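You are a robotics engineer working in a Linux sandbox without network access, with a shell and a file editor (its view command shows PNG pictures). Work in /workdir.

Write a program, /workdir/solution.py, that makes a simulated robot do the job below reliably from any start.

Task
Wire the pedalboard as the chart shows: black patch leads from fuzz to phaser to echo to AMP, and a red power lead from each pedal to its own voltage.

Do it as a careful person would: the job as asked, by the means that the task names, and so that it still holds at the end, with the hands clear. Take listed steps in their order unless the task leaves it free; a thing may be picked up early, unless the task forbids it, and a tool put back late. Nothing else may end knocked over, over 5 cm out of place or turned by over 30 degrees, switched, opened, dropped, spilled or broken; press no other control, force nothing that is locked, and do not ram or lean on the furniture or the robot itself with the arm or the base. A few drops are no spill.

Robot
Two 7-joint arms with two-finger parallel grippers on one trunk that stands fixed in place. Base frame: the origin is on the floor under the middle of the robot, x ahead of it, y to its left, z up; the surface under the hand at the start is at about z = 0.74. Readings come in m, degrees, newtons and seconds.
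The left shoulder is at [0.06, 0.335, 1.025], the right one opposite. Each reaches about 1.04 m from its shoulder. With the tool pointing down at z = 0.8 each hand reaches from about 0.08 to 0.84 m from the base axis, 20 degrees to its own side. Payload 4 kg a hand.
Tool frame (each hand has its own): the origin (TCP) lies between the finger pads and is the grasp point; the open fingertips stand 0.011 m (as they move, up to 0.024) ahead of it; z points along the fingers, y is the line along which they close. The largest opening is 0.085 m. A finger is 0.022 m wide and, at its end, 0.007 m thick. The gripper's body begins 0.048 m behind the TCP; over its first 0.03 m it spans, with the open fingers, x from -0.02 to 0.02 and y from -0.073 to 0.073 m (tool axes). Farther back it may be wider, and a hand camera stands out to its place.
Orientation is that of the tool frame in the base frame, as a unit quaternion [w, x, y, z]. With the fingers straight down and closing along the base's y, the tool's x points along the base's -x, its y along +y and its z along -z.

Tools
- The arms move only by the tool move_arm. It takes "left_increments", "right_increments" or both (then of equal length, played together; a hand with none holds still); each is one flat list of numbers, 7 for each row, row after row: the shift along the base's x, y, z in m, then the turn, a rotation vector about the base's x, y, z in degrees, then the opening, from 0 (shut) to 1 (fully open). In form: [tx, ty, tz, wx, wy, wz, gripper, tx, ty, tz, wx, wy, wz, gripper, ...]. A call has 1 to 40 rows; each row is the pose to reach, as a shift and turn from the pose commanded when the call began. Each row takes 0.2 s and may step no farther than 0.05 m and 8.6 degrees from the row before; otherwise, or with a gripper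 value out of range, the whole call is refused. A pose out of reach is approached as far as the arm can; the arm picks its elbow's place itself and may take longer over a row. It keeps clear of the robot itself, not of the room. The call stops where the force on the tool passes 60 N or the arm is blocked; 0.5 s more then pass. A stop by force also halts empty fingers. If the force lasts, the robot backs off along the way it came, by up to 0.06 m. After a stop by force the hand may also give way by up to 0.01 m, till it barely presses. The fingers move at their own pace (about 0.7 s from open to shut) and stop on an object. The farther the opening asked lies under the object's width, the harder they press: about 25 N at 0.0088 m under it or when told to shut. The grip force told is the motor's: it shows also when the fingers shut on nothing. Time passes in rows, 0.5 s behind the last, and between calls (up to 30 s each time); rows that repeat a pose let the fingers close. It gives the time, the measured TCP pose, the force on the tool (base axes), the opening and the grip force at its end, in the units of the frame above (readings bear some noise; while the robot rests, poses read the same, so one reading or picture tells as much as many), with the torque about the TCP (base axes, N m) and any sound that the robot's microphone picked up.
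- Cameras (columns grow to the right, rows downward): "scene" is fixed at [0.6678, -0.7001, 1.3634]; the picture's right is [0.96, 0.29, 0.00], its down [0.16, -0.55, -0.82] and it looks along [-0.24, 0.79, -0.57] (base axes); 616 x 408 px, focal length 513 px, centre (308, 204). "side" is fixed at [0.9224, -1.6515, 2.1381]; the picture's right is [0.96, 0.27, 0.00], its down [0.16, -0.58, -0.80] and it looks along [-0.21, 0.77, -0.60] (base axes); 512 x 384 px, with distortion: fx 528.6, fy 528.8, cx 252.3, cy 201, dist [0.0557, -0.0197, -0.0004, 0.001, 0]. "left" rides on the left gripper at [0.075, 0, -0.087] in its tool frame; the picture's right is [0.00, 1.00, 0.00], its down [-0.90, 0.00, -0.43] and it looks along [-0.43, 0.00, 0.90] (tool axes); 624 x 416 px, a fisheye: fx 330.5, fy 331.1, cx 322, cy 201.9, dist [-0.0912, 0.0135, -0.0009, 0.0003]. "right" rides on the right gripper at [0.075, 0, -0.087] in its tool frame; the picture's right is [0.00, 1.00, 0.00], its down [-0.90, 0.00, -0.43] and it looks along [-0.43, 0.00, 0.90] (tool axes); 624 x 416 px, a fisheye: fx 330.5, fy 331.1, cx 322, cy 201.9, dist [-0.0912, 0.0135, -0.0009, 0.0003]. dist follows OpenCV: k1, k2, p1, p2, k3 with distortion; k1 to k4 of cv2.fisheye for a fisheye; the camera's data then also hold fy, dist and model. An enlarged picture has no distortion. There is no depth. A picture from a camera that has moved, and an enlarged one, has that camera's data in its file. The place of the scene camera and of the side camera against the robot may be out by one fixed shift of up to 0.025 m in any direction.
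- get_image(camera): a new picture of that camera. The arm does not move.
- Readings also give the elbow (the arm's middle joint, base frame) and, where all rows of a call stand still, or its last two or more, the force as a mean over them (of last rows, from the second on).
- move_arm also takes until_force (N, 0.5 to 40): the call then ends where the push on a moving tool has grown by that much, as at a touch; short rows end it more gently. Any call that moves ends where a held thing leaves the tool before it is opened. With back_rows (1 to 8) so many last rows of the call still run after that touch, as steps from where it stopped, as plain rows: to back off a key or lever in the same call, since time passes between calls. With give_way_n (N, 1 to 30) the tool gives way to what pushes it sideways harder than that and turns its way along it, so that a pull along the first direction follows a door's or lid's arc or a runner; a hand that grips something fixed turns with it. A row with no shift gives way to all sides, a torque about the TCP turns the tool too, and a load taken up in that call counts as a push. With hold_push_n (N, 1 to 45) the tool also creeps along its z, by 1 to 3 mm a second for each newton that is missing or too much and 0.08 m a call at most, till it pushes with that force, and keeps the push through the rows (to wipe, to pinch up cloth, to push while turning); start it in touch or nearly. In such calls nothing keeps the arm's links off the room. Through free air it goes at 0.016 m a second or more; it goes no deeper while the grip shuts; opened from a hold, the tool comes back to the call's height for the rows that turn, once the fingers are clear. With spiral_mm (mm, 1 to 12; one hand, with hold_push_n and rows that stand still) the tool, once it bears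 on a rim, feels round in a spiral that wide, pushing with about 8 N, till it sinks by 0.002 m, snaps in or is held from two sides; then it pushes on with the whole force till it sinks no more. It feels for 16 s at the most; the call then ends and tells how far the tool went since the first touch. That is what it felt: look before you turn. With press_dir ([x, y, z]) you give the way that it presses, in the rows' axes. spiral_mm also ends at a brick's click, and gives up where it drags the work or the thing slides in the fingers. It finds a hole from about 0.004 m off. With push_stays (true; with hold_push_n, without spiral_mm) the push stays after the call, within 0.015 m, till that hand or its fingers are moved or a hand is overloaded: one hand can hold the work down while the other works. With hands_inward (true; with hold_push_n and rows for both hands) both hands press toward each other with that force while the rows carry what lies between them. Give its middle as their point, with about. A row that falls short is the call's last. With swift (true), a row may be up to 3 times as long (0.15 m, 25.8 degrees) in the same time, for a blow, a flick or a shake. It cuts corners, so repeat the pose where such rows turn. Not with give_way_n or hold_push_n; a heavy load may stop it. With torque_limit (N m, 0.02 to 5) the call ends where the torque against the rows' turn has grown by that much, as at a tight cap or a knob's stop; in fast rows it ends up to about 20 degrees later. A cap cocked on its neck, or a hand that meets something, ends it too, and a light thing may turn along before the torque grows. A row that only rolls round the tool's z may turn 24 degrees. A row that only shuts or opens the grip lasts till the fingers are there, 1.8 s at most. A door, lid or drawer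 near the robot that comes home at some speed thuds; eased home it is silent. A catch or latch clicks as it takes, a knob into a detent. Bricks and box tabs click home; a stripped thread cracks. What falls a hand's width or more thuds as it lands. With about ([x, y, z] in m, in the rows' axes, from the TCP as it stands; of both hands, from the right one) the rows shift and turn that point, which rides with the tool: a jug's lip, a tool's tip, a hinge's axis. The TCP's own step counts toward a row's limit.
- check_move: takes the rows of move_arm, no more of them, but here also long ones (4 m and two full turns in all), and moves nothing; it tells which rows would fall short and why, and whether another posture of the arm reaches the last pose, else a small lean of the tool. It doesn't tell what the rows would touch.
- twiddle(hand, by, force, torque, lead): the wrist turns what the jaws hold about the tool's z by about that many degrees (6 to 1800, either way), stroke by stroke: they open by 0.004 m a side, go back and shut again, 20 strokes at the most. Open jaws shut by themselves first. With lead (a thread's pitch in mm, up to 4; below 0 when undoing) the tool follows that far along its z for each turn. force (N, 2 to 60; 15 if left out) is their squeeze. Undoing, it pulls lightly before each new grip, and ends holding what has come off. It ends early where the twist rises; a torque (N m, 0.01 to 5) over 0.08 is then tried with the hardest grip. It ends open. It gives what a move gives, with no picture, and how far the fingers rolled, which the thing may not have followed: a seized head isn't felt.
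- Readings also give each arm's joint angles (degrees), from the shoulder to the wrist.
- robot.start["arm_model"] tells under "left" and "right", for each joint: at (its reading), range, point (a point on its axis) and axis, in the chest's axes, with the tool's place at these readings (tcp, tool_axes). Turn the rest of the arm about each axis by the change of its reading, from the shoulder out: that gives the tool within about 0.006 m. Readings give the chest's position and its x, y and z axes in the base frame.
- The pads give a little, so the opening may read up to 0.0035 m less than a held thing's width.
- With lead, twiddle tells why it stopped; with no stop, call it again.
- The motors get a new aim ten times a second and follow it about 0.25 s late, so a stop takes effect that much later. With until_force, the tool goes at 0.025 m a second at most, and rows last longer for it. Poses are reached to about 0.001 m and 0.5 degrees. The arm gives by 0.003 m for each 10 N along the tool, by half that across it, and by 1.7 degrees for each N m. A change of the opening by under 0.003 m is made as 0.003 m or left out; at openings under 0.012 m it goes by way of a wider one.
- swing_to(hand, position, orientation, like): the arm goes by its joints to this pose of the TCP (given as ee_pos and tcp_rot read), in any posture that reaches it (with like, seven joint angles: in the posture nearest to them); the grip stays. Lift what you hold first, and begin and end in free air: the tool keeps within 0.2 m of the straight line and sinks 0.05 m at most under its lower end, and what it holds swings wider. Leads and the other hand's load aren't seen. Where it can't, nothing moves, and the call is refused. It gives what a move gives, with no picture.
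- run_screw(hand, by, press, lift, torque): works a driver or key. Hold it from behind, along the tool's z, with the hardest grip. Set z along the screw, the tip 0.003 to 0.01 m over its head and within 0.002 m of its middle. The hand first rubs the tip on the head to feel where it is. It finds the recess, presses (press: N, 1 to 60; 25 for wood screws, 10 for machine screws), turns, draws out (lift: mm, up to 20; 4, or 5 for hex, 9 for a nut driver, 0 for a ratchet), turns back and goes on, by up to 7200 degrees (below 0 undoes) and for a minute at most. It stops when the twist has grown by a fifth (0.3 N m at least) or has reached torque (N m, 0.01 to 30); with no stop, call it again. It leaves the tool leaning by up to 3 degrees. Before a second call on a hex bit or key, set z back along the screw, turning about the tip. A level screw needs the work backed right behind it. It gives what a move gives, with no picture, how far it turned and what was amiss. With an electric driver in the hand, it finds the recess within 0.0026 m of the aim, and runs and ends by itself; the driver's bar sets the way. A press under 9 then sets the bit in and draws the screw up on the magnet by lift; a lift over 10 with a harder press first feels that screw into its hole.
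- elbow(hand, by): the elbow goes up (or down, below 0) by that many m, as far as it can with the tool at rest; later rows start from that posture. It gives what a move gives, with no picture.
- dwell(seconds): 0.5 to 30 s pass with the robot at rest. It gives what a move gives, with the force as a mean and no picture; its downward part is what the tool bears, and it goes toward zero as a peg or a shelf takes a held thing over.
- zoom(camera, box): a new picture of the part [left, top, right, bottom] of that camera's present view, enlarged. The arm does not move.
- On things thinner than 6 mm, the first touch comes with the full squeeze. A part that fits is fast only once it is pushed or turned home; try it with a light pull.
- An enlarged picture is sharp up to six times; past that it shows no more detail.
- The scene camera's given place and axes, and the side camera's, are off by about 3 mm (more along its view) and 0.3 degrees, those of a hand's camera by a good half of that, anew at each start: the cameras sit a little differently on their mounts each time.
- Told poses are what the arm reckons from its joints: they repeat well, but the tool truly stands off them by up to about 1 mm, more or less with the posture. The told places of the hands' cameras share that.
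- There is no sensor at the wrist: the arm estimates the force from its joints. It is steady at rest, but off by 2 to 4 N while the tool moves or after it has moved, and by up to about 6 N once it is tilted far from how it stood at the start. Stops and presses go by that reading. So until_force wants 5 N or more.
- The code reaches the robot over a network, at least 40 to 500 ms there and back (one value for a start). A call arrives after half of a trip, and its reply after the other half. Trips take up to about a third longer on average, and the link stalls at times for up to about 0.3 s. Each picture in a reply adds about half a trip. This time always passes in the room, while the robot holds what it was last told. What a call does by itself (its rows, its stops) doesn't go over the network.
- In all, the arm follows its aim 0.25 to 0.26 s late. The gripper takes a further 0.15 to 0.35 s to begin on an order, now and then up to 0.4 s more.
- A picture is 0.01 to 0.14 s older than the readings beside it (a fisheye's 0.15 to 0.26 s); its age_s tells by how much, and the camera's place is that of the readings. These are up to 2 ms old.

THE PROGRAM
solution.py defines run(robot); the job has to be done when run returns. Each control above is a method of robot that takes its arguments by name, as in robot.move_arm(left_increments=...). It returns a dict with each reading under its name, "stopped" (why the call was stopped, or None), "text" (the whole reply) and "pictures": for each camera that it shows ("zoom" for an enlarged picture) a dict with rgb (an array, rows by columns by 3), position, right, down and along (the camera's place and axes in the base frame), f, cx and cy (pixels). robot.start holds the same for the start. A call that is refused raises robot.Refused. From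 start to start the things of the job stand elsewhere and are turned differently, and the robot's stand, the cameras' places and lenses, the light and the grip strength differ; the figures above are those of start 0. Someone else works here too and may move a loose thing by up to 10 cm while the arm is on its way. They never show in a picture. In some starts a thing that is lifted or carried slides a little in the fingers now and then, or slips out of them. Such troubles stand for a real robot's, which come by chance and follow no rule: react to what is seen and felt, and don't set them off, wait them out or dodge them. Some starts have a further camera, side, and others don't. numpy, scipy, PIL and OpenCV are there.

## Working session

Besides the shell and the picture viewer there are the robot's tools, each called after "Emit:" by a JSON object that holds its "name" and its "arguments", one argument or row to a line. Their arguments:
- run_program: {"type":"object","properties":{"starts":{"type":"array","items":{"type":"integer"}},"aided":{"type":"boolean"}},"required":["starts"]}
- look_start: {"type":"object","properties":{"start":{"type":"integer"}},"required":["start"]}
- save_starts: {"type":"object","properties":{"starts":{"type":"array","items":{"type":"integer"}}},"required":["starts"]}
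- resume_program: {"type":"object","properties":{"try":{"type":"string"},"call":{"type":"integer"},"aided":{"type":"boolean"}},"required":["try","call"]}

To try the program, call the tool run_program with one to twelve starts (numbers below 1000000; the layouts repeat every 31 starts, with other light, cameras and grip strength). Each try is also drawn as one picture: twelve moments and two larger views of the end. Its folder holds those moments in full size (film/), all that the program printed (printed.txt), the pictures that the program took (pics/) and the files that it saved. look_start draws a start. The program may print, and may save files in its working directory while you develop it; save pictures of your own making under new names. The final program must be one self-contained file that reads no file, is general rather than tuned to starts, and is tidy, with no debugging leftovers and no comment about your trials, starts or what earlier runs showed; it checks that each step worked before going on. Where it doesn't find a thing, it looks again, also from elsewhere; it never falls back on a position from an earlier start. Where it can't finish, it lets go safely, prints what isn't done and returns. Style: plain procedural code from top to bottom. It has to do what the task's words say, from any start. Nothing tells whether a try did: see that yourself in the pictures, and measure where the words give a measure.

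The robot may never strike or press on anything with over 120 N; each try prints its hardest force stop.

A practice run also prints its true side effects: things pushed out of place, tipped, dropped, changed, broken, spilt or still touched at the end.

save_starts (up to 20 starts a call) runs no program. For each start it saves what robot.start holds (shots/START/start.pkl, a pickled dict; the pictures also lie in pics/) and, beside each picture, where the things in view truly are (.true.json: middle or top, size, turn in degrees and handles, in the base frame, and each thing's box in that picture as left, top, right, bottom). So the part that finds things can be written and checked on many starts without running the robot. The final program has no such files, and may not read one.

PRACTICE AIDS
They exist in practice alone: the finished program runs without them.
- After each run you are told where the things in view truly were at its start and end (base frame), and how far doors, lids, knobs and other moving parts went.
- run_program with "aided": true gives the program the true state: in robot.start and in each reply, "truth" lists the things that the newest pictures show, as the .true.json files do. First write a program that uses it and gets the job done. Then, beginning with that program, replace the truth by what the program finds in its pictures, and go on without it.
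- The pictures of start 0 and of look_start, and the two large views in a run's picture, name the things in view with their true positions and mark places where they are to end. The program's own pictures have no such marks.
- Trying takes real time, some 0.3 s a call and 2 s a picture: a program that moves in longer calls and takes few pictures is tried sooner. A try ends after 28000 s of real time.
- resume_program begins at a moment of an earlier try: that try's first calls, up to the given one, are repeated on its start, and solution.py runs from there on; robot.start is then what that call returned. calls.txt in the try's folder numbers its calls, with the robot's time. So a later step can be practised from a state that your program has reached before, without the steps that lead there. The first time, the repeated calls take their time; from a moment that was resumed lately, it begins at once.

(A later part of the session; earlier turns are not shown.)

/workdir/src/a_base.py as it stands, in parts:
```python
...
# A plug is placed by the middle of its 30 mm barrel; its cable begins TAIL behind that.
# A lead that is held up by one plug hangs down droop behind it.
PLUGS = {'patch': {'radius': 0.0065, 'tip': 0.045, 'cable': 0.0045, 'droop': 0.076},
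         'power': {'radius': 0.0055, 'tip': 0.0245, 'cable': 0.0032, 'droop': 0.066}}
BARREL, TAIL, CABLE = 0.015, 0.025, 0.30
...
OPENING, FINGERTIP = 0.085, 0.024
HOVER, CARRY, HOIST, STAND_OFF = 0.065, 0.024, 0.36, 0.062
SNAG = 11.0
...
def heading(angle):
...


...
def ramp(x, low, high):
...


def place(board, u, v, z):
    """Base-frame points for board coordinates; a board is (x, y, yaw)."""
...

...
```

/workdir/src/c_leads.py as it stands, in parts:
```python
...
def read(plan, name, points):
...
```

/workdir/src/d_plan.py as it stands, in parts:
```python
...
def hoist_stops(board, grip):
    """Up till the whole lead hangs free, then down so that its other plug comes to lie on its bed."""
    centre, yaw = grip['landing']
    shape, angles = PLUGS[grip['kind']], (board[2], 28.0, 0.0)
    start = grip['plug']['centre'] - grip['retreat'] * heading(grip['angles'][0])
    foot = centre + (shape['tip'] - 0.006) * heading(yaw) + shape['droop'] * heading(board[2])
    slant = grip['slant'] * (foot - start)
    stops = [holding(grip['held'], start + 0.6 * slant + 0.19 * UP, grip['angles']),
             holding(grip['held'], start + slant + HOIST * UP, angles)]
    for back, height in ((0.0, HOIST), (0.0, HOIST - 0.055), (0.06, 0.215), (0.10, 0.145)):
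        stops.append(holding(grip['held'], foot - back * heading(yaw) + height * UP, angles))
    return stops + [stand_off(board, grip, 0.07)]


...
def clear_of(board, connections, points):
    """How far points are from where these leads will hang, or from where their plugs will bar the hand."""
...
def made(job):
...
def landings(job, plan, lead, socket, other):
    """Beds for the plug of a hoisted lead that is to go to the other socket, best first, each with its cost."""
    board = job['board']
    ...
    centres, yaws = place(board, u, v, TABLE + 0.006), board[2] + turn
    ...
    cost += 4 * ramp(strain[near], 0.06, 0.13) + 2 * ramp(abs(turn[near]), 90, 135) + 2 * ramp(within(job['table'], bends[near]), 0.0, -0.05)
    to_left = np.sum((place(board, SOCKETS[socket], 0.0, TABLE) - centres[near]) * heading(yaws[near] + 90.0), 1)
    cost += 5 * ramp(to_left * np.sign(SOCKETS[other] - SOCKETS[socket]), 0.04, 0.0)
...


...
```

View /tmp/a.png

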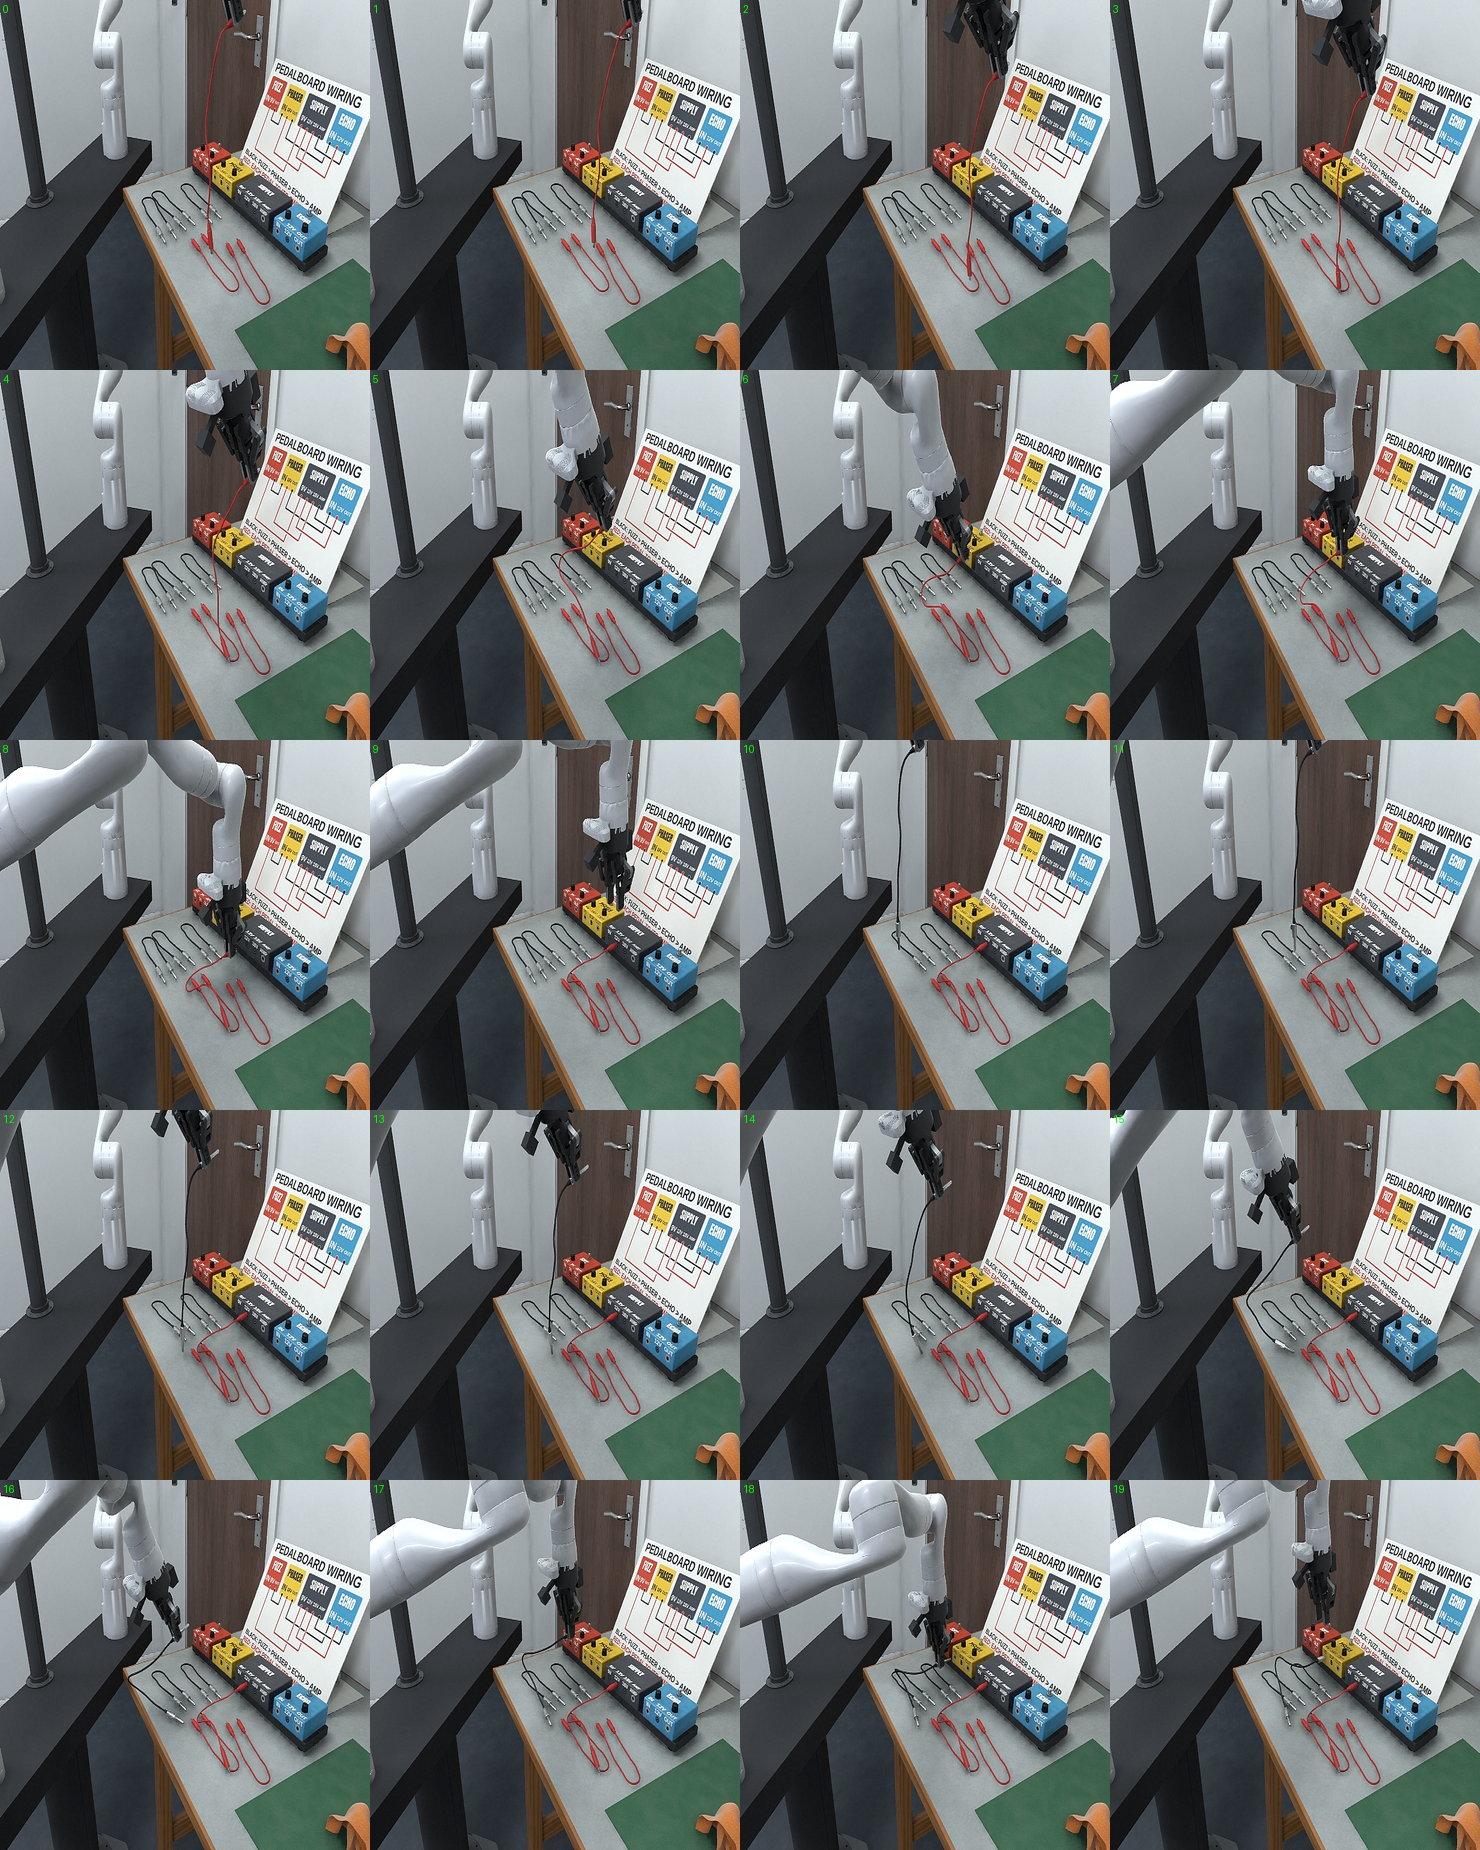

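```bash
cd /workdir; python3 - <<'E'
import re
p='src/a_base.py'; s=open(p).read()
s=s.replace("""# A lead that is held up by one plug hangs down droop behind it.
PLUGS = {'patch': {'radius': 0.0065, 'tip': 0.045, 'cable': 0.0045, 'droop': 0.076},
         'power': {'radius': 0.0055, 'tip': 0.0245, 'cable': 0.0032, 'droop': 0.066}}""",
"""# When a lead is held up by one plug, the other's tip is droop behind it and hang below it.
PLUGS = {'patch': {'radius': 0.0065, 'tip': 0.045, 'cable': 0.0045, 'droop': 0.070, 'hang': 0.355},
         'power': {'radius': 0.0055, 'tip': 0.0245, 'cable': 0.0032, 'droop': 0.055, 'hang': 0.335}}""")
s=s.replace("HOVER, CARRY, HOIST, STAND_OFF = 0.065, 0.024, 0.36, 0.062","HOVER, CARRY, HOIST, STAND_OFF = 0.065, 0.024, 0.41, 0.062")
open(p,'w').write(s)
p='src/d_plan.py'; s=open(p).read()
s=s.replace("""    for back, height in ((0.0, HOIST), (0.0, HOIST - 0.055), (0.06, 0.215), (0.10, 0.145)):""",
"""    for back, height in ((0.0, HOIST), (0.0, shape['hang'] - 0.005), (0.045, shape['hang'] - 0.04), (0.08, 0.215), (0.11, 0.145)):""")
s=s.replace("""    to_left = np.sum((place(board""","""    trail = centres[near] - np.reshape([0.04, 0.06, 0.08, 0.10], (-1, 1, 1)) * heading(yaws[near])
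    cost += [5.0, 3.0, 2.0, 1.0] @ ramp(clear_of(board, made(job), trail), 0.025, 0.01)
    to_left = np.sum((place(board""")
open(p,'w').write(s)
E
cat dev/dry.py; cat dev/sv.py; cd dev; python3 lg.py '026*'
```

```text
"""dry run of next_step on stored surveys: dry.py RUN call [RUN call ...]; draws the chosen action"""
from ds import *
S=lib(); ims=[]; lab=[]
np.set_printoptions(suppress=True, precision=3, legacy='1.25')
act={}
S.take_turn=lambda *a:None; S.can_follow=lambda *a:True
S.connect=lambda r,j,g:(act.update(g=g),'home')[1]
S.take=lambda r,g:act.update(g=g)
S.now['clock']=0
S.log=lambda *a:print('  ',*a) if a[0] not in ('leads','SEATED') or 'leads' in sys.argv else None
for a in sys.argv[1:]:
    if 'start' in a: run=a; continue
    if a=='leads': continue
    a,_,att=a.partition(':')
    m=min(surveys(run),key=lambda m:abs(m['call']-int(a))); P=[picture(run,p) for p in m['pics']]; b=m['board']
    plan=S.make_plan(P,b,(-0.1,0.64),(-0.03,0.34)); job=dict(board=b,table=m['table'],failed=[],seated=m['seated'],earlier=m['earlier'],stuck={},mates=m.get('mates',{}))
    k,i=[(k,i) for k in S.WIRING for i in range(3) if len(m['seated'][k][i])<2][0]
    print(run,m['call'],k,i); t=time.time(); act.clear(); S.next_step(None,job,plan,k,i,int(att or 0)); print('   %.1f s'%(time.time()-t))
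    im=draw(S,P,plan); g=act.get('g'); px=lambda X:tuple(int(x) for x in S.plan_pixels(plan,np.array([X]))[::-1,0])
    if g:
        cv2.circle(im,px(g['point'] if 'bed' in g else g['plug']['centre']),7,(255,0,255),2)
        if 'bed' in g: cv2.line(im,px(g['bed']-0.015*S.heading(g['bed_yaw'])),px(g['bed']+0.015*S.heading(g['bed_yaw'])),(0,120,255),9); cv2.line(im,px(g['bed']),px(g['bed']+0.028*S.heading(g['bed_yaw'])),(0,120,255),3)
        if 'landing' in g:
            c,y=g['landing']; cv2.line(im,px(c-0.015*S.heading(y)),px(c+0.015*S.heading(y)),(0,200,0),9); cv2.line(im,px(c),px(c+0.04*S.heading(y)),(0,200,0),3); cv2.line(im,px(c),px(c-0.15*S.heading(y)),(0,200,0),1)
        if 'socket' in g: cv2.circle(im,px(S.place(b,S.SOCKETS[g['socket']],0.01,S.JACK_Z)),6,(0,255,0),2)
    ims.append(im[:330,40:680]); lab.append(f'{run} {m["call"]}')
mont(ims,3,labels=lab,scale=0.8)
"""sv.py run call [call...] : draw surveys with the current finder"""
from ld import *
import pickle,time
def marks(run): return pickle.load(open(f'/workdir/runs/{run}/marks.pkl','rb'))
def picture(run,meta):
    fs=sorted(glob.glob(f'/workdir/runs/{run}/pics/*zoom.png'),key=lambda f:int(f.split('/')[-1].split('_')[0]))
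    K=marks(run)['kept']; i=[k['call'] for k in K].index(meta['call'])
    return dict(meta,rgb=np.array(Image.open(fs[i]).convert('RGB')))
def surveys(run): return [m for m in marks(run)['marks'] if m['tag']=='survey']
def desc(S,b,leads): return [(round(float(l['cost']),1), [e and (e.get('socket') or (*np.int32(np.array(S.on_board(b, e['centre'])) * 1000).tolist(), int(S.wrap(e['yaw'] - b[2])), round(float(e['score']), 2))) for e in l['ends']]) for l in leads]
if __name__=='__main__':
    S=lib(); ims=[];lab=[]; raw='raw' in sys.argv
    for a in sys.argv[1:]:
        if a=='raw': continue
        if 'start' in a: run=a; continue
        m=min(surveys(run),key=lambda m:abs(m['call']-int(a))); P=[picture(run,p) for p in m['pics']]; b=m['board']
        plan=S.make_plan(P,b,(-0.1,0.64),(-0.03,0.34)); tab=m['table'] or S.table_outline(plan); L=[]; S.map_hidden(plan,[s for k in S.PLUGS for l in m['seated'][k] for s in l])
        if not raw:
          for k in S.PLUGS:
            l,mg=S.find_leads(plan,tab,k,S.find_plugs(plan,tab,k),m['seated'][k],m['earlier'][k],m.get('mates',{})); L+=l; print(run,m['call'],k,desc(S,b,l),round(mg,1))
        ims.append(draw(S,P,plan,L,tab)); lab.append(f'{run} {m["call"]}')
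    mont(ims,2,labels=lab)
026_start0  | 11:FUZZOUT@213,167 | 46:PHASERIN@243,146 | 79:ECHOIN@95,219 BOOT2[127] go!146 | 148:PHASEROUT@214,145 chk! | 148:PHASEROUT@214,145 chk! | 148:PHASEROUT@214,145 chk! | 148:shift@218,146/4>204,192 chk! | 148:shift@226,148/12>196,190 chk! | 148:shift@218,146/4>204,192 chk! | 148:shift@218,146/4>204,192 go!166 search[171] | 174:PHASEROUT@205,193 chk! | 174:PHASEROUT@205,193 chk! | 174:PHASEROUT@205,193 chk! go!178 | 174:L PHASEROUT@205,193 chk! | 174:L PHASEROUT@205,193 chk! | 174:L PHASEROUT@205,193 chk! go!184 | 174:shift@209,192/4>192,146 chk! | 174:shift@217,191/12>196,148 chk! | 174:shift@209,192/4>192,146 chk! | 174:shift@209,192/4>192,146 | 201:PHASEROUT@193,146 chk! | 201:PHASEROUT@193,146 chk! | 201:PHASEROUT@193,146 chk! go!205 | 201:L PHASEROUT@193,146 chk! | 201:L PHASEROUT@193,146 chk! | 201:L PHASEROUT@193,146 chk! go!211 | 201:shift@197,146/4>192,194 chk! | 201:shift@197,146/4>192,194 chk! | 201:shift@197,146/4>192,194 | 227:PHASEROUT@197,192 chk! | 227:PHASEROUT@197,192 chk! | 227:PHASEROUT@197,192 chk! go!231 | 227:L PHASEROUT@197,192 chk! | 227:L PHASEROUT@197,192 chk! | 227:L PHASEROUT@197,192 chk! | 227:shift@168,199/-30>177,151 chk! | 227:shift@168,199/-30>177,151 chk! | 227:shift@168,199/-30>177,151 chk! | 227:L shift@168,199/-30>177,151 chk! | 227:shift@168,199/-30>177,151 chk! go!247 | 227:L shift@168,199/-30>177,151 go!263 | 265:PHASEROUT@181,152 chk! | 265:PHASEROUT@181,152 chk! | 265:PHASEROUT@181,152 chk! go!269 | 265:L PHASEROUT@181,152 chk! | 265:L PHASEROUT@181,152 chk! | 265:L PHASEROUT@181,152 chk! | 265:shift@185,152/4>180,206 chk! | 265:shift@185,152/4>180,206 chk! | 265:shift@185,152/4>180,206 | 291:PHASEROUT@197,198 chk! | 291:PHASEROUT@197,198 chk! | 291:PHASEROUT@197,198 chk! go!295 | 291:L PHASEROUT@197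,198 chk! | 291:L PHASEROUT@197,198 chk! | 291:L PHASEROUT@197,198 chk! go!301 | 291:shift@200,197/4>192,147 chk! | 291:shift@233,187/40>243,141 chk! | 291:shift@233,187/40>243,141 chk! | 291:shift@243,185/50>248,136 chk! go!306 | 291:L shift@233,187/40>243,141 chk! go!310 | 291:shift@233,187/40>243,141 chk! | 291:shift@243,185/50>248,136 chk! | 291:shift@252,183/60>244,134 chk! | 291:N go!314 | 316:PHASEROUT@196,198 chk! | 316:PHASEROUT@196,198 chk! | 316:PHASEROUT@196,198 chk! go!320 | 316:L PHASEROUT@196,198 chk! | 316:L PHASEROUT@196,198 chk! | 316:L PHASEROUT@196,198 chk! | 316:shift@200,197/4>192,147 chk! | 316:shift@234,186/40>242,141 chk! | 316:shift@234,186/40>242,141 chk! | 316:shift@244,184/50>247,136 chk! go!331 | 316:L shift@234,186/40>242,141 chk! | 316:shift@234,186/40>242,141 chk! | 316:shift@244,184/50>247,136 chk! | 316:shift@253,182/60>244,134 chk! | 316:N go!339 | 341:shift@235,187/40>243,141 chk! | 341:shift@235,187/40>243,141 chk! | 341:shift@245,184/50>248,136 chk! go!345 | 341:L shift@235,187/40>243,141 chk! | 341:shift@245,184/50>248,136 chk! | 341:shift@235,187/40>243,141 chk! | 341:shift@254,182/60>253,132 chk! go!353 | 341:L shift@235,187/40>243,141 chk! | 341:N | 360:PHASEROUT@197,198 chk! | 360:PHASEROUT@197,198 chk! | 360:PHASEROUT@197,198 chk! go!364 | 360:L PHASEROUT@197,198 chk! | 360:L PHASEROUT@197,198 chk! | 360:L PHASEROUT@197,198 chk! go!370 | 360:shift@233,187/40>243,141 chk! | 360:shift@233,187/40>243,141 chk! | 360:shift@243,185/50>248,136 chk! go!374 | 360:L shift@233,187/40>243,141 chk! go!378 | 360:shift@233,187/40>243,141 chk! | 360:shift@243,185/50>248,136 chk! | 360:shift@253,183/60>244,134 chk! go!382 | 360:L shift@233,187/40>243,141 chk! | 360:N go!386 go!387 | 389:PHASEROUT@197,198 chk! | 389:PHASEROUT@197,198 chk! | 389:PHASEROUT@197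,198 chk! go!393 | 389:L PHASEROUT@197,198 chk! | 389:L PHASEROUT@197,198 chk! | 389:L PHASEROUT@197,198 chk! go!399 | 389:shift@235,186/40>243,141 chk! | 389:shift@235,186/40>243,141 chk! | 389:shift@244,184/50>248,136 chk! go!403 | 389:L shift@235,186/40>243,141 chk! | 389:shift@235,186/40>243,141 chk! | 389:shift@244,184/50>248,136 chk! | 389:shift@254,182/60>253,132 chk! go!411 | 389:L shift@235,186/40>243,141 chk! | 389:N go!416 | 418:shift@234,186/40>242,141 chk! | 418:shift@234,186/40>242,141 chk! | 418:shift@244,184/50>248,136 chk! go!422 | 418:L shift@234,186/40>242,141 chk! | 418:shift@234,186/40>242,141 chk! | 418:shift@244,184/50>248,136 chk! | 418:shift@254,182/60>253,131 chk! go!430 | 418:L shift@234,186/40>242,141 chk! | 418:N | 437:PHASEROUT@196,198 chk! | 437:PHASEROUT@196,198 chk! | 437:PHASEROUT@196,198 chk! go!441 | 437:L PHASEROUT@196,198 chk! | 437:L PHASEROUT@196,198 chk! | 437:L PHASEROUT@196,198 chk! go!447 | 437:shift@233,188/40>242,141 chk! | 437:shift@233,188/40>242,141 chk! | 437:shift@243,185/50>248,136 chk! go!451 | 437:L shift@233,188/40>242,141 chk! go!455 | 437:shift@243,185/50>248,136 chk! | 437:shift@233,188/40>242,141 chk! | 437:shift@252,183/60>253,131 chk! go!459 | 437:L shift@233,188/40>242,141 chk! | 437:N | 466:PHASEROUT@196,199 chk! | 466:PHASEROUT@196,199 chk! | 466:PHASEROUT@196,199 chk! go!470 | 466:L PHASEROUT@196,199 chk! | 466:L PHASEROUT@196,199 chk! | 466:L PHASEROUT@196,199 chk! | 466:shift@230,188/40>243,141 chk! | 466:shift@240,186/50>248,136 chk! | 466:shift@230,188/40>243,141 chk! go!480 | 466:L shift@230,188/40>243,141 chk! | 466:shift@240,186/50>248,136 chk! | 466:shift@230,188/40>243,141 chk! | 466:shift@250,183/60>253,131 chk! go!488 | 466:L shift@240,186/50>248,136 chk! | 466:N go!493 | 495:shift@235,187/40>243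,141 chk! | 495:shift@235,187/40>243,141 chk! | 495:shift@245,184/50>248,136 chk! go!499 | 495:L shift@235,187/40>243,141 chk! | 495:shift@245,184/50>248,136 chk! | 495:shift@235,187/40>243,141 chk! | 495:shift@254,182/60>244,134 chk! go!507 | 495:L shift@235,187/40>243,141 chk! | 495:N | 514:way@338,93/4>204,145 chk! | 514:way@346,94/12>208,144 chk! | 514:way@338,93/4>204,145 chk! | 514:way@346,94/12>208,144 chk! | 514:way@342,59/4>192,133 go!530 | 532:shift@146,69/40>160,132 chk! | 532:shift@146,69/40>160,132 chk! | 532:shift@146,69/40>160,132 chk! | 532:shift@213,49/-30>155,167 chk! go!537 | 532:L shift@146,69/40>160,132 go!551 | 553:shift@154,103/-30>30,186 chk! | 553:shift@189,112/-30>22,122 chk! | 553:shift@189,112/-30>22,122 chk! | 553:shift@154,103/-30>30,186 chk! | 553:shift@189,112/-30>22,122 chk! go!559 | 553:L shift@154,103/-30>30,186 | 576:AMP@83,225 chk! | 576:AMP@35,187 chk! | 576:AMP@83,225 chk! | 576:AMP@35,187 chk! | 576:AMP@83,225 chk! | 576:AMP@35,187 chk! | 576:ECHOOUT@83,225 chk! | 576:ECHOOUT@35,187 chk! | 576:ECHOOUT@83,225 chk! | 576:ECHOOUT@35,187 chk! | 576:ECHOOUT@83,225 chk! | 576:ECHOOUT@35,187 chk! go!589 | 576:L AMP@83,225 chk! | 576:L AMP@35,187 chk! | 576:L AMP@83,225 chk! | 576:L AMP@35,187 chk! | 576:L AMP@83,225 chk! | 576:L AMP@35,187 chk! go!598 | 576:shift@33,191/4>149,154 chk! | 576:shift@80,227/4>150,167 chk! | 576:shift@30,199/12>152,146 chk! | 576:shift@73,231/12>158,164 chk! | 576:shift@33,191/4>149,154 chk! | 576:shift@33,191/4>149,154 chk! | 576:shift@80,227/4>150,167 chk! | 576:shift@30,199/12>152,146 chk! | 576:N go!607 | 609:AMP@84,226 chk! | 609:AMP@34,186 chk! | 609:AMP@84,226 chk! | 609:AMP@34,186 chk! | 609:AMP@84,226 chk! | 609:AMP@34,186 chk! | 609:ECHOOUT@84,226 chk! | 609:ECHOOUT@34,186 chk! | 609:ECHOOUT@84,226 chk!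 | 609:ECHOOUT@34,186 chk! | 609:ECHOOUT@84,226 chk! | 609:ECHOOUT@34,186 chk! go!622 | 609:L AMP@84,226 chk! | 609:L AMP@34,186 chk! | 609:L AMP@84,226 chk! | 609:L AMP@34,186 chk! | 609:L AMP@84,226 chk! | 609:L AMP@34,186 chk! go!631 | 609:shift@73,232/12>158,163 chk! | 609:shift@73,232/12>158,163 chk! | 609:shift@73,232/12>158,163 chk! | 609:shift@42,157/-30>22,122 chk! go!636 | 609:L shift@73,232/12>158,163 go!651 go!652 | 654:AMP@158,161 chk! | 654:AMP@158,161 chk! | 654:AMP@158,161 chk! | 654:ECHOOUT@158,161 chk! | 654:ECHOOUT@158,161 chk! | 654:ECHOOUT@158,161 chk! go!661 | 654:L AMP@158,161 chk! | 654:L AMP@158,161 chk! | 654:L AMP@158,161 chk! go!667 | 654:shift@149,169/12>168,101 chk! | 654:shift@155,164/4>175,96 chk! | 654:shift@149,169/12>168,101 chk! | 654:shift@149,169/12>168,101 chk! | 654:shift@155,164/4>175,96 chk! | 654:shift@155,164/4>175,96 chk! go!674 | 654:L shift@149,169/12>168,101 go!689 | 692:AMP@169,100 chk! | 692:AMP@169,100 chk! | 692:AMP@169,100 chk! | 692:ECHOOUT@169,100 chk! < truncated 15089 characters >3:L FUZZ9V@264,181 chk! go!1576 | 1563:SUPPLY9V@222,170 chk! go!1578 | 1563:L FUZZ9V@264,181 chk! go!1582 | 1563:SUPPLY9V@222,170 chk! | 1563:FUZZ9V@222,170 chk! go!1585 | 1563:L SUPPLY9V@264,181 chk! | 1563:L SUPPLY9V@264,181 chk! | 1563:L FUZZ9V@264,181 chk! go!1591 | 1563:SUPPLY9V@222,170 chk! go!1593 | 1563:L SUPPLY9V@264,181 chk! go!1597 | 1563:FUZZ9V@342,155 chk! | 1563:FUZZ9V@157,193 chk! | 1563:FUZZ9V@342,155 chk! | 1563:FUZZ9V@157,193 chk! go!1602 | 1563:L FUZZ9V@222,170 chk! go!1606 | 1563:SUPPLY9V@342,155 chk! | 1563:SUPPLY9V@157,193 chk! go!1609 | 1563:L FUZZ9V@222,170 chk! go!1613 | 1563:SUPPLY9V@342,155 chk! | 1563:FUZZ9V@342,155 chk! | 1563:SUPPLY9V@157,193 chk! | 1563:FUZZ9V@157,193 chk! go!1618 | 1563:L SUPPLY9V@222,170 chk!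 | 1563:L SUPPLY9V@222,170 chk! | 1563:L FUZZ9V@222,170 chk! | 1563:SUPPLY9V@342,155 chk! | 1563:SUPPLY9V@157,193 chk! go!1627 | 1563:L SUPPLY9V@222,170 chk! | 1563:L FUZZ9V@157,193 chk! | 1563:L FUZZ9V@157,193 chk! | 1563:L SUPPLY9V@157,193 chk! | 1563:L FUZZ9V@342,155 chk! | 1563:L SUPPLY9V@157,193 chk! | 1563:L FUZZ9V@157,193 chk! | 1563:L SUPPLY9V@342,155 chk! | 1563:L FUZZ9V@342,155 chk! | 1563:L SUPPLY9V@157,193 chk! | 1563:L SUPPLY9V@342,155 chk! | 1563:L FUZZ9V@342,155 chk! | 1563:L SUPPLY9V@342,155 chk! | 1563:L FUZZ9V@393,199 r10 chk! | 1563:L FUZZ9V@393,199 r10 chk! | 1563:L SUPPLY9V@393,199 r10 chk! | 1563:L SUPPLY9V@393,199 r10 chk! | 1563:L FUZZ9V@393,199 r10 chk! | 1563:L SUPPLY9V@393,199 r10 chk! | 1563:shift@262,184/4>306,202 go!1661 | 1663:FUZZ9V@305,202 chk! | 1663:FUZZ9V@305,202 chk! | 1663:SUPPLY9V@305,202 chk! | 1663:FUZZ9V@305,202 chk! | 1663:SUPPLY9V@305,202 chk! | 1663:SUPPLY9V@305,202 chk! | 1663:FUZZ9V@222,170 chk! | 1663:FUZZ9V@222,170 chk! | 1663:SUPPLY9V@222,170 chk! go!1673 | 1663:L FUZZ9V@305,202 chk! | 1663:FUZZ9V@222,170 chk! | 1663:SUPPLY9V@222,170 chk! go!1680 | 1663:L FUZZ9V@305,202 chk! | 1663:L SUPPLY9V@305,202 chk! | 1663:SUPPLY9V@222,170 chk! go!1687 | 1663:L FUZZ9V@305,202 chk! | 1663:L SUPPLY9V@305,202 chk! | 1663:L SUPPLY9V@305,202 chk! | 1663:FUZZ9V@340,155 chk! | 1663:FUZZ9V@161,195 chk! | 1663:FUZZ9V@340,155 chk! go!1697 | 1663:L FUZZ9V@222,170 chk! | 1663:FUZZ9V@161,195 chk! | 1663:SUPPLY9V@340,155 chk! | 1663:SUPPLY9V@161,195 chk! go!1705 | 1663:L FUZZ9V@222,170 chk! | 1663:FUZZ9V@340,155 chk! | 1663:SUPPLY9V@340,155 chk! go!1712 | 1663:L SUPPLY9V@222,170 chk! | 1663:FUZZ9V@161,195 chk! | 1663:SUPPLY9V@161,195 chk! go!1719 | 1663:L FUZZ9V@222,170 chk! | 1663:L SUPPLY9V@222,170 chk! | 1663:SUPPLY9V@340,155 chk! | 1663:SUPPLY9V@161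,195 chk! go!1727 | 1663:L SUPPLY9V@222,170 chk! | 1663:L FUZZ9V@161,195 go!1737 go!1738 go!1739 THUD1740 FAILED[1740] go!1742 go!1743 | 1745:FUZZ9V@342,154 chk! | 1745:FUZZ9V@342,154 chk! | 1745:SUPPLY9V@342,154 chk! | 1745:SUPPLY9V@342,154 chk! | 1745:FUZZ9V@342,154 chk! | 1745:SUPPLY9V@342,154 chk! go!1752 | 1745:L FUZZ9V@342,154 chk! | 1745:L SUPPLY9V@342,154 chk! | 1745:L FUZZ9V@342,154 chk! | 1745:L SUPPLY9V@342,154 chk! | 1745:L FUZZ9V@342,154 chk! | 1745:L SUPPLY9V@342,154 chk! | 1745:L FUZZ9V@393,198 r9 chk! | 1745:L FUZZ9V@393,198 r9 chk! | 1745:L SUPPLY9V@393,198 r9 chk! | 1745:L SUPPLY9V@393,198 r9 chk! | 1745:L FUZZ9V@393,198 r9 chk! | 1745:L SUPPLY9V@393,198 r9 chk! go!1767 | 1745:shift@264,151/50>251,109 chk! | 1745:shift@264,151/50>251,109 chk! go!1770 | 1745:L shift@264,151/50>251,109 chk! go!1774 | 1745:shift@264,151/50>251,109 | 1787:PHASER18V@193,169 chk! | 1787:SUPPLY18V@193,169 chk! | 1787:PHASER18V@193,169 chk! | 1787:SUPPLY18V@193,169 go!1814 UNSURE[1816] go!1817 | 1819:shift@393,157/70>325,210(c14) | 1830:shift@390,177/50>305,197(c11) go!1839 | 1841:PHASER18V@91,110 r13 chk! | 1841:PHASER18V@91,110 r13 chk! | 1841:PHASER18V@91,110 r13 chk! | 1841:shift@95,111/4>180,96 chk! | 1841:shift@95,111/4>180,96 chk! | 1841:shift@95,111/4>180,96 chk! | 1841:shift@95,111/4>180,96 chk! go!1849 | 1841:L shift@95,111/4>180,96 go!1861 go!1862 go!1863 go!1864 | 1866:shift@195,95/40>210,160 chk! | 1866:shift@195,95/40>210,160 chk! | 1866:shift@195,95/40>210,160 chk! | 1866:shift@195,95/40>210,160 chk! go!1871 | 1866:L shift@195,95/40>210,160 chk! | 1866:L shift@195,95/40>210,160 go!1882 go!1883 go!1886 | 1889:PHASER18V@202,175 chk! | 1889:PHASER18V@202,175 chk! | 1889:PHASER18V@202,175 chk! go!1893 | 1889:L PHASER18V@202,175 chk! | 1889:L PHASER18V@202,175 chk! |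 1889:L PHASER18V@202,175 chk! go!1899 | 1889:shift@206,175/4>252,145 go!1911 search[1916] go!1917 | 1919:PHASER18V@251,148 chk! | 1919:PHASER18V@251,148 chk! | 1919:PHASER18V@251,148 chk! | 1919:L PHASER18V@251,148 chk! | 1919:L PHASER18V@251,148 chk! | 1919:L PHASER18V@251,148 chk! | 1919:shift@255,148/4>252,193 go!1941 search[1946] | 1949:PHASER18V@251,196 chk! | 1949:PHASER18V@251,196 chk! | 1949:PHASER18V@251,196 chk! | 1949:L PHASER18V@251,196 chk! | 1949:L PHASER18V@251,196 chk! | 1949:L PHASER18V@251,196 chk! | 1949:shift@255,194/4>216,159 | 1973:PHASER18V@220,160 chk! | 1973:PHASER18V@220,160 chk! | 1973:PHASER18V@220,160 chk! go!1977 | 1973:L PHASER18V@220,160 chk! | 1973:L PHASER18V@220,160 chk! | 1973:L PHASER18V@220,160 chk! go!1983 | 1973:shift@223,158/4>276,195 go!1995 search[2000] go!2001 | 2003:PHASER18V@276,194 chk! | 2003:PHASER18V@276,194 chk! | 2003:PHASER18V@276,194 chk! go!2007 | 2003:L PHASER18V@276,194 chk! | 2003:L PHASER18V@276,194 chk! | 2003:L PHASER18V@276,194 chk! go!2013 | 2003:shift@280,192/4>240,159 go!2025 search[2030] | 2033:PHASER18V@243,163 chk! | 2033:PHASER18V@243,163 chk! | 2033:PHASER18V@243,163 chk! | 2033:L PHASER18V@243,163 chk! | 2033:L PHASER18V@243,163 chk! | 2033:L PHASER18V@243,163 chk! | 2033:shift@246,161/4>288,196 | 2057:PHASER18V@291,192 chk! | 2057:PHASER18V@291,192 chk! | 2057:PHASER18V@291,192 chk! go!2061 | 2057:L PHASER18V@291,192 chk! | 2057:L PHASER18V@291,192 chk! | 2057:L PHASER18V@291,192 chk! go!2067 | 2057:shift@294,190/4>252,160 go!2079 search[2084] go!2085 | 2087:PHASER18V@253,164 chk! | 2087:PHASER18V@253,164 chk! | 2087:PHASER18V@253,164 chk! | 2087:L PHASER18V@253,164 chk! | 2087:L PHASER18V@253,164 chk! | 2087:L PHASER18V@253,164 chk! | 2087:shift@280,139/40>295,194 go!2108 search[2113] | 2116:shift@369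,261/80>401,201(c14) | 2129:ECHO12V@248,96 chk! | 2129:ECHO12V@248,96 chk! | 2129:SUPPLY12V@248,96 chk! | 2129:SUPPLY12V@352,122 chk! | 2129:ECHO12V@352,122 chk! | 2129:SUPPLY12V@352,122 go!2158 | 2160:ECHO12V@417,149 chk! | 2160:ECHO12V@417,149 go!2182 | 2184:shift@482,268/60>426,199 go!2196 search[2201] | 2204:PHASEROUT@338,220 chk! | 2204:PHASEROUT@338,220 chk! | 2204:PHASEROUT@338,220 chk! go!2208 | 2204:L PHASEROUT@338,220 chk! | 2204:L PHASEROUT@338,220 chk! | 2204:L PHASEROUT@338,220 chk! go!2214 | 2204:shift@350,220/12>388,193 | 2228:PHASEROUT@388,195 chk! | 2228:PHASEROUT@388,195 chk! | 2228:PHASEROUT@388,195 chk! go!2232 | 2228:L PHASEROUT@388,195 chk! | 2228:L PHASEROUT@388,195 chk! | 2228:L PHASEROUT@388,195 chk! go!2238 | 2228:shift@392,195/4>276,205 go!2250 | 2252:PHASEROUT@277,204 chk! | 2252:PHASEROUT@277,204 chk! | 2252:PHASEROUT@277,204 chk! go!2256 | 2252:L PHASEROUT@277,204 chk! | 2252:L PHASEROUT@277,204 chk! | 2252:L PHASEROUT@277,204 chk! go!2262 | 2252:shift@289,205/12>172,192 go!2274 search[2279] | 2282:shift@295,185/90>266,137(c11) | 2295:PHASEROUT@250,158 chk! | 2295:PHASEROUT@250,158 chk! | 2295:PHASEROUT@250,158 chk! go!2299 | 2295:L PHASEROUT@250,158 chk! | 2295:L PHASEROUT@250,158 chk! | 2295:L PHASEROUT@250,158 chk! go!2305 | 2295:shift@229,180/-30>289,172 go!2317 search[2322] go!2323 | 2325:FUZZ9V@247,97 chk! | 2325:SUPPLY9V@247,97 chk! | 2325:FUZZ9V@340,170 chk! | 2325:SUPPLY9V@340,170 chk! | 2325:FUZZ9V@247,97 chk! | 2325:SUPPLY9V@247,97 chk! | 2325:FUZZ9V@340,170 chk! | 2325:SUPPLY9V@340,170 chk! | 2325:FUZZ9V@247,97 chk! | 2325:SUPPLY9V@247,97 chk! | 2325:FUZZ9V@340,170 chk! | 2325:SUPPLY9V@340,170 chk! | 2325:L FUZZ9V@247,97 chk! | 2325:L SUPPLY9V@247,97 chk! | 2325:L FUZZ9V@247,97 chk! | 2325:L SUPPLY9V@247,97 chk! | 2325:L FUZZ9V@247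,97 chk! | 2325:L SUPPLY9V@247,97 chk! | 2325:L FUZZ9V@340,170 chk! | 2325:L SUPPLY9V@340,170 chk! | 2325:L FUZZ9V@340,170 chk! | 2325:L SUPPLY9V@340,170 chk! | 2325:L FUZZ9V@340,170 chk! | 2325:L SUPPLY9V@340,170 chk! | 2325:shift@342,167/4>384,196 go!2365 search[2370] | 2373:FUZZ9V@250,103 chk! | 2373:SUPPLY9V@250,103 chk! | 2373:FUZZ9V@250,103 chk! | 2373:SUPPLY9V@250,103 chk! | 2373:FUZZ9V@250,103 chk! | 2373:SUPPLY9V@250,103 chk! | 2373:L FUZZ9V@250,103 chk! | 2373:L SUPPLY9V@250,103 chk! | 2373:L FUZZ9V@250,103 chk! | 2373:L SUPPLY9V@250,103 chk! | 2373:L FUZZ9V@250,103 chk! | 2373:L SUPPLY9V@250,103 chk! | 2373:FUZZ9V@247,134 chk! | 2373:SUPPLY9V@247,134 chk! | 2373:FUZZ9V@247,134 chk! | 2373:SUPPLY9V@247,134 chk! | 2373:FUZZ9V@247,134 chk! | 2373:SUPPLY9V@247,134 chk! | 2373:L FUZZ9V@247,134 chk! | 2373:L SUPPLY9V@247,134 chk! | 2373:L FUZZ9V@247,134 chk! | 2373:L SUPPLY9V@247,134 chk! | 2373:L FUZZ9V@247,134 chk! | 2373:L SUPPLY9V@247,134 chk! | 2373:shift@258,129/12>208,186 | 2419:FUZZ9V@250,102 chk! | 2419:SUPPLY9V@250,102 chk! | 2419:FUZZ9V@250,102 chk! | 2419:SUPPLY9V@250,102 chk! | 2419:FUZZ9V@250,102 chk! | 2419:SUPPLY9V@250,102 chk! go!2426 | 2419:L FUZZ9V@250,102 chk! | 2419:L SUPPLY9V@250,102 chk! | 2419:L FUZZ9V@250,102 chk! | 2419:L SUPPLY9V@250,102 chk! | 2419:L FUZZ9V@250,102 chk! | 2419:L SUPPLY9V@250,102 chk! go!2435 | 2419:FUZZ9V@228,174 chk! | 2419:SUPPLY9V@228,174 chk! | 2419:FUZZ9V@228,174 chk! | 2419:SUPPLY9V@228,174 chk! | 2419:FUZZ9V@228,174 chk! | 2419:SUPPLY9V@228,174 chk! go!2442 | 2419:L FUZZ9V@228,174 chk! | 2419:L SUPPLY9V@228,174 chk! | 2419:L FUZZ9V@228,174 chk! | 2419:L SUPPLY9V@228,174 chk! | 2419:L FUZZ9V@228,174 chk! | 2419:L SUPPLY9V@228,174 chk! go!2451 | 2419:shift@254,100/4>324,195 go!2455 go!2457 go!2458 search[2463] go!2464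 | 2466:FUZZ9V@227,174 chk! | 2466:FUZZ9V@249,102 chk! | 2466:SUPPLY9V@227,174 chk! | 2466:SUPPLY9V@249,102 chk! | 2466:FUZZ9V@227,174 chk! | 2466:FUZZ9V@249,102 chk! | 2466:SUPPLY9V@227,174 chk! | 2466:SUPPLY9V@249,102 chk! | 2466:FUZZ9V@227,174 chk! | 2466:FUZZ9V@249,102 chk! | 2466:SUPPLY9V@227,174 chk! | 2466:SUPPLY9V@249,102 chk! | 2466:L FUZZ9V@227,174 chk! | 2466:L FUZZ9V@249,102 chk! | 2466:L SUPPLY9V@227,174 chk! | 2466:L SUPPLY9V@249,102 chk! | 2466:L FUZZ9V@227,174 chk! | 2466:L FUZZ9V@249,102 chk! | 2466:L SUPPLY9V@227,174 chk! | 2466:L SUPPLY9V@249,102 chk! | 2466:L FUZZ9V@227,174 chk! | 2466:L FUZZ9V@249,102 chk! | 2466:L SUPPLY9V@227,174 chk! | 2466:L SUPPLY9V@249,102 chk! | 2466:shift@239,172/12>148,184 go!2502 go!2506 search[2511] | 2514:FUZZ9V@203,161 chk! | 2514:FUZZ9V@250,102 chk! | 2514:SUPPLY9V@203,161 chk! | 2514:SUPPLY9V@250,102 chk! | 2514:FUZZ9V@203,161 chk! | 2514:FUZZ9V@250,102 chk! | 2514:SUPPLY9V@203,161 chk! | 2514:SUPPLY9V@250,102 chk! | 2514:FUZZ9V@203,161 chk! | 2514:FUZZ9V@250,102 chk! | 2514:SUPPLY9V@203,161 chk! | 2514:SUPPLY9V@250,102 chk! | 2514:L FUZZ9V@203,161 chk! | 2514:L FUZZ9V@250,102 chk! | 2514:L SUPPLY9V@203,161 chk! | 2514:L SUPPLY9V@250,102 chk! | 2514:L FUZZ9V@250,102 chk! | 2514:L SUPPLY9V@250,102 chk! | 2514:L FUZZ9V@203,161 chk! | 2514:L SUPPLY9V@203,161 chk! | 2514:L FUZZ9V@203,161 chk! | 2514:L FUZZ9V@250,102 chk! | 2514:L SUPPLY9V@203,161 chk! | 2514:L SUPPLY9V@250,102 chk! | 2514:shift@261,99/12>316,197 | 2556:FUZZ9V@319,207 chk! | 2556:SUPPLY9V@319,207 chk! | 2556:FUZZ9V@319,207 chk! | 2556:SUPPLY9V@319,207 chk! | 2556:FUZZ9V@319,207 chk! | 2556:SUPPLY9V@319,207 chk! go!2563 | 2556:L FUZZ9V@319,207 chk! | 2556:L SUPPLY9V@319,207 chk! | 2556:L FUZZ9V@319,207 chk! | 2556:L SUPPLY9V@319,207 chk! go!2570 | 2556:FUZZ9V@225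,150 chk! | 2556:SUPPLY9V@225,150 chk! | 2556:FUZZ9V@225,150 chk! | 2556:SUPPLY9V@225,150 chk! go!2575 | 2556:L FUZZ9V@319,207 chk! | 2556:L SUPPLY9V@319,207 chk! go!2580 | 2556:FUZZ9V@225,150 chk! | 2556:SUPPLY9V@225,150 chk! go!2583 | 2556:L FUZZ9V@225,150 chk! | 2556:L SUPPLY9V@225,150 chk! | 2556:L FUZZ9V@225,150 chk! | 2556:L SUPPLY9V@225,150 chk! | 2556:L FUZZ9V@225,150 chk! | 2556:L SUPPLY9V@225,150 chk! go!2592 | 2556:shift@237,150/12>220,98 chk! | 2556:shift@237,150/12>220,98 chk! | 2556:shift@237,150/12>220,98 go!2606 | 2608:PHASER18V@383,197 chk! | 2608:PHASER18V@383,197 chk! | 2608:PHASER18V@383,197 chk! go!2612 | 2608:L PHASER18V@383,197 chk! | 2608:L PHASER18V@383,197 chk! | 2608:L PHASER18V@383,197 chk! go!2618 | 2608:shift@386,194/4>432,207 go!2630 search[2635] | 2638:PHASER18V@432,209 chk! | 2638:PHASER18V@432,209 chk! | 2638:PHASER18V@432,209 chk! | 2638:shift@439,199/12>392,203 | 2655:PHASER18V@394,204 chk! | 2655:PHASER18V@394,204 chk! | 2655:PHASER18V@394,204 chk! go!2659 | 2655:L PHASER18V@394,204 chk! | 2655:L PHASER18V@394,204 chk! | 2655:L PHASER18V@394,204 chk! go!2665 | 2655:shift@396,200/4>456,208 go!2677 | 2679:shift@462,136/80>403,195 go!2690 search[2695] | 2698:shift@431,71/90>327,102(c30) empty go!2706 | 2709:shift@438,63/80>255,109(c32) chk! | 2709:shift@438,63/80>255,109(c32) chk! go!2712 | 2709:L shift@438,63/80>255,109(c32) chk! go!2716 | 2709:shift@438,63/80>255,109(c33) chk! | 2709:shift@431,70/90>327,103(c34) go!2723 go!2728 

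026_start1  | 11:FUZZOUT@175,75 | 47:PHASERIN@235,136 | 80:PHASEROUT@153,143 | 117:ECHOIN@364,119 | 150:AMP@103,219 chk! | 150:AMP@110,188 | 187:ECHOOUT@482,174 | 221:FUZZ9V@318,91 | 247:SUPPLY9V@250,61 FAILED[252] | 255:SUPPLY9V@251,63 FAILED[260] | 263:shift@238,65/12>195,130 | 277:SUPPLY9V@197,132 | 301:SUPPLY18V@237,211 | 327:shift@195,134/40>197,184 | 340:PHASER18V@199,188 | 363:ECHO12V@251,227 | 390:shift@263,129/50>290,184 high | 399:SUPPLY12V@213,118 

026_start10  | 11:FUZZOUT@184,98 | 46:PHASERIN@209,107 | 78:way@356,43/4>180,124 | 92:ECHOIN@162,67 | 128:PHASEROUT@251,87 r11 | 168:AMP@197,180 chk! | 168:AMP@197,180 chk! | 168:AMP@197,180 chk! | 168:ECHOOUT@197,180 chk! | 168:ECHOOUT@197,180 chk! | 168:ECHOOUT@197,180 chk! | 168:L AMP@189,215 | 220:ECHOOUT@168,174 | 255:FUZZ9V@182,124 | 281:SUPPLY9V@170,126 PULL[302] PULL[316] PULL[331] PULL[345] BOOT2[371] STUCK[386] SUSPECT[389] SUSPECT[392] | 392:SUPPLY9V@234,50 BOOT2[426] STUCK[440] SUSPECT[443] SUSPECT[446] | 446:SUPPLY9V@253,73 BOOT2[480] STUCK[494] SUSPECT[497] SUSPECT[500] | 500:SUPPLY9V@251,72 BOOT2[533] STUCK[548] SUSPECT[551] SUSPECT[554] | 554:SUPPLY9V@235,65 BOOT2[588] STUCK[603] SUSPECT[606] SUSPECT[609] | 609:SUPPLY9V@243,67 BOOT2[642] STUCK[656] SUSPECT[659] SUSPECT[662] | 662:SUPPLY9V@243,68 BOOT2[686] STUCK[701] BOOT2[715] BOOT2[745] | 763:PHASER18V@311,186 | 788:SUPPLY18V@304,93 PULL[809] PULL[823] BOOT2[850] STUCK[865] BOOT2[880] BOOT2[909] | 927:shift@359,132/60>461,170 go!931 | 940:SUPPLY12V@464,176 | 965:ECHO12V@489,162 

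026_start21  | 11:PHASERIN@203,95 | 46:FUZZOUT@23,97 | 78:PHASEROUT@211,193 | 113:ECHOIN@312,151 | 146:way@348,48/12>364,191 | 160:AMP@220,273 | 196:ECHOOUT@471,166 | 228:SUPPLY9V@366,193 | 253:FUZZ9V@134,176 | 275:PHASER18V@302,85 | 301:shift@266,120/70>261,172 high | 310:shift@275,131/60>270,172 high | 319:shift@256,133/70>257,168 | 332:SUPPLY18V@254,208 | 357:SUPPLY12V@319,274 | 381:ECHO12V@495,152 
```

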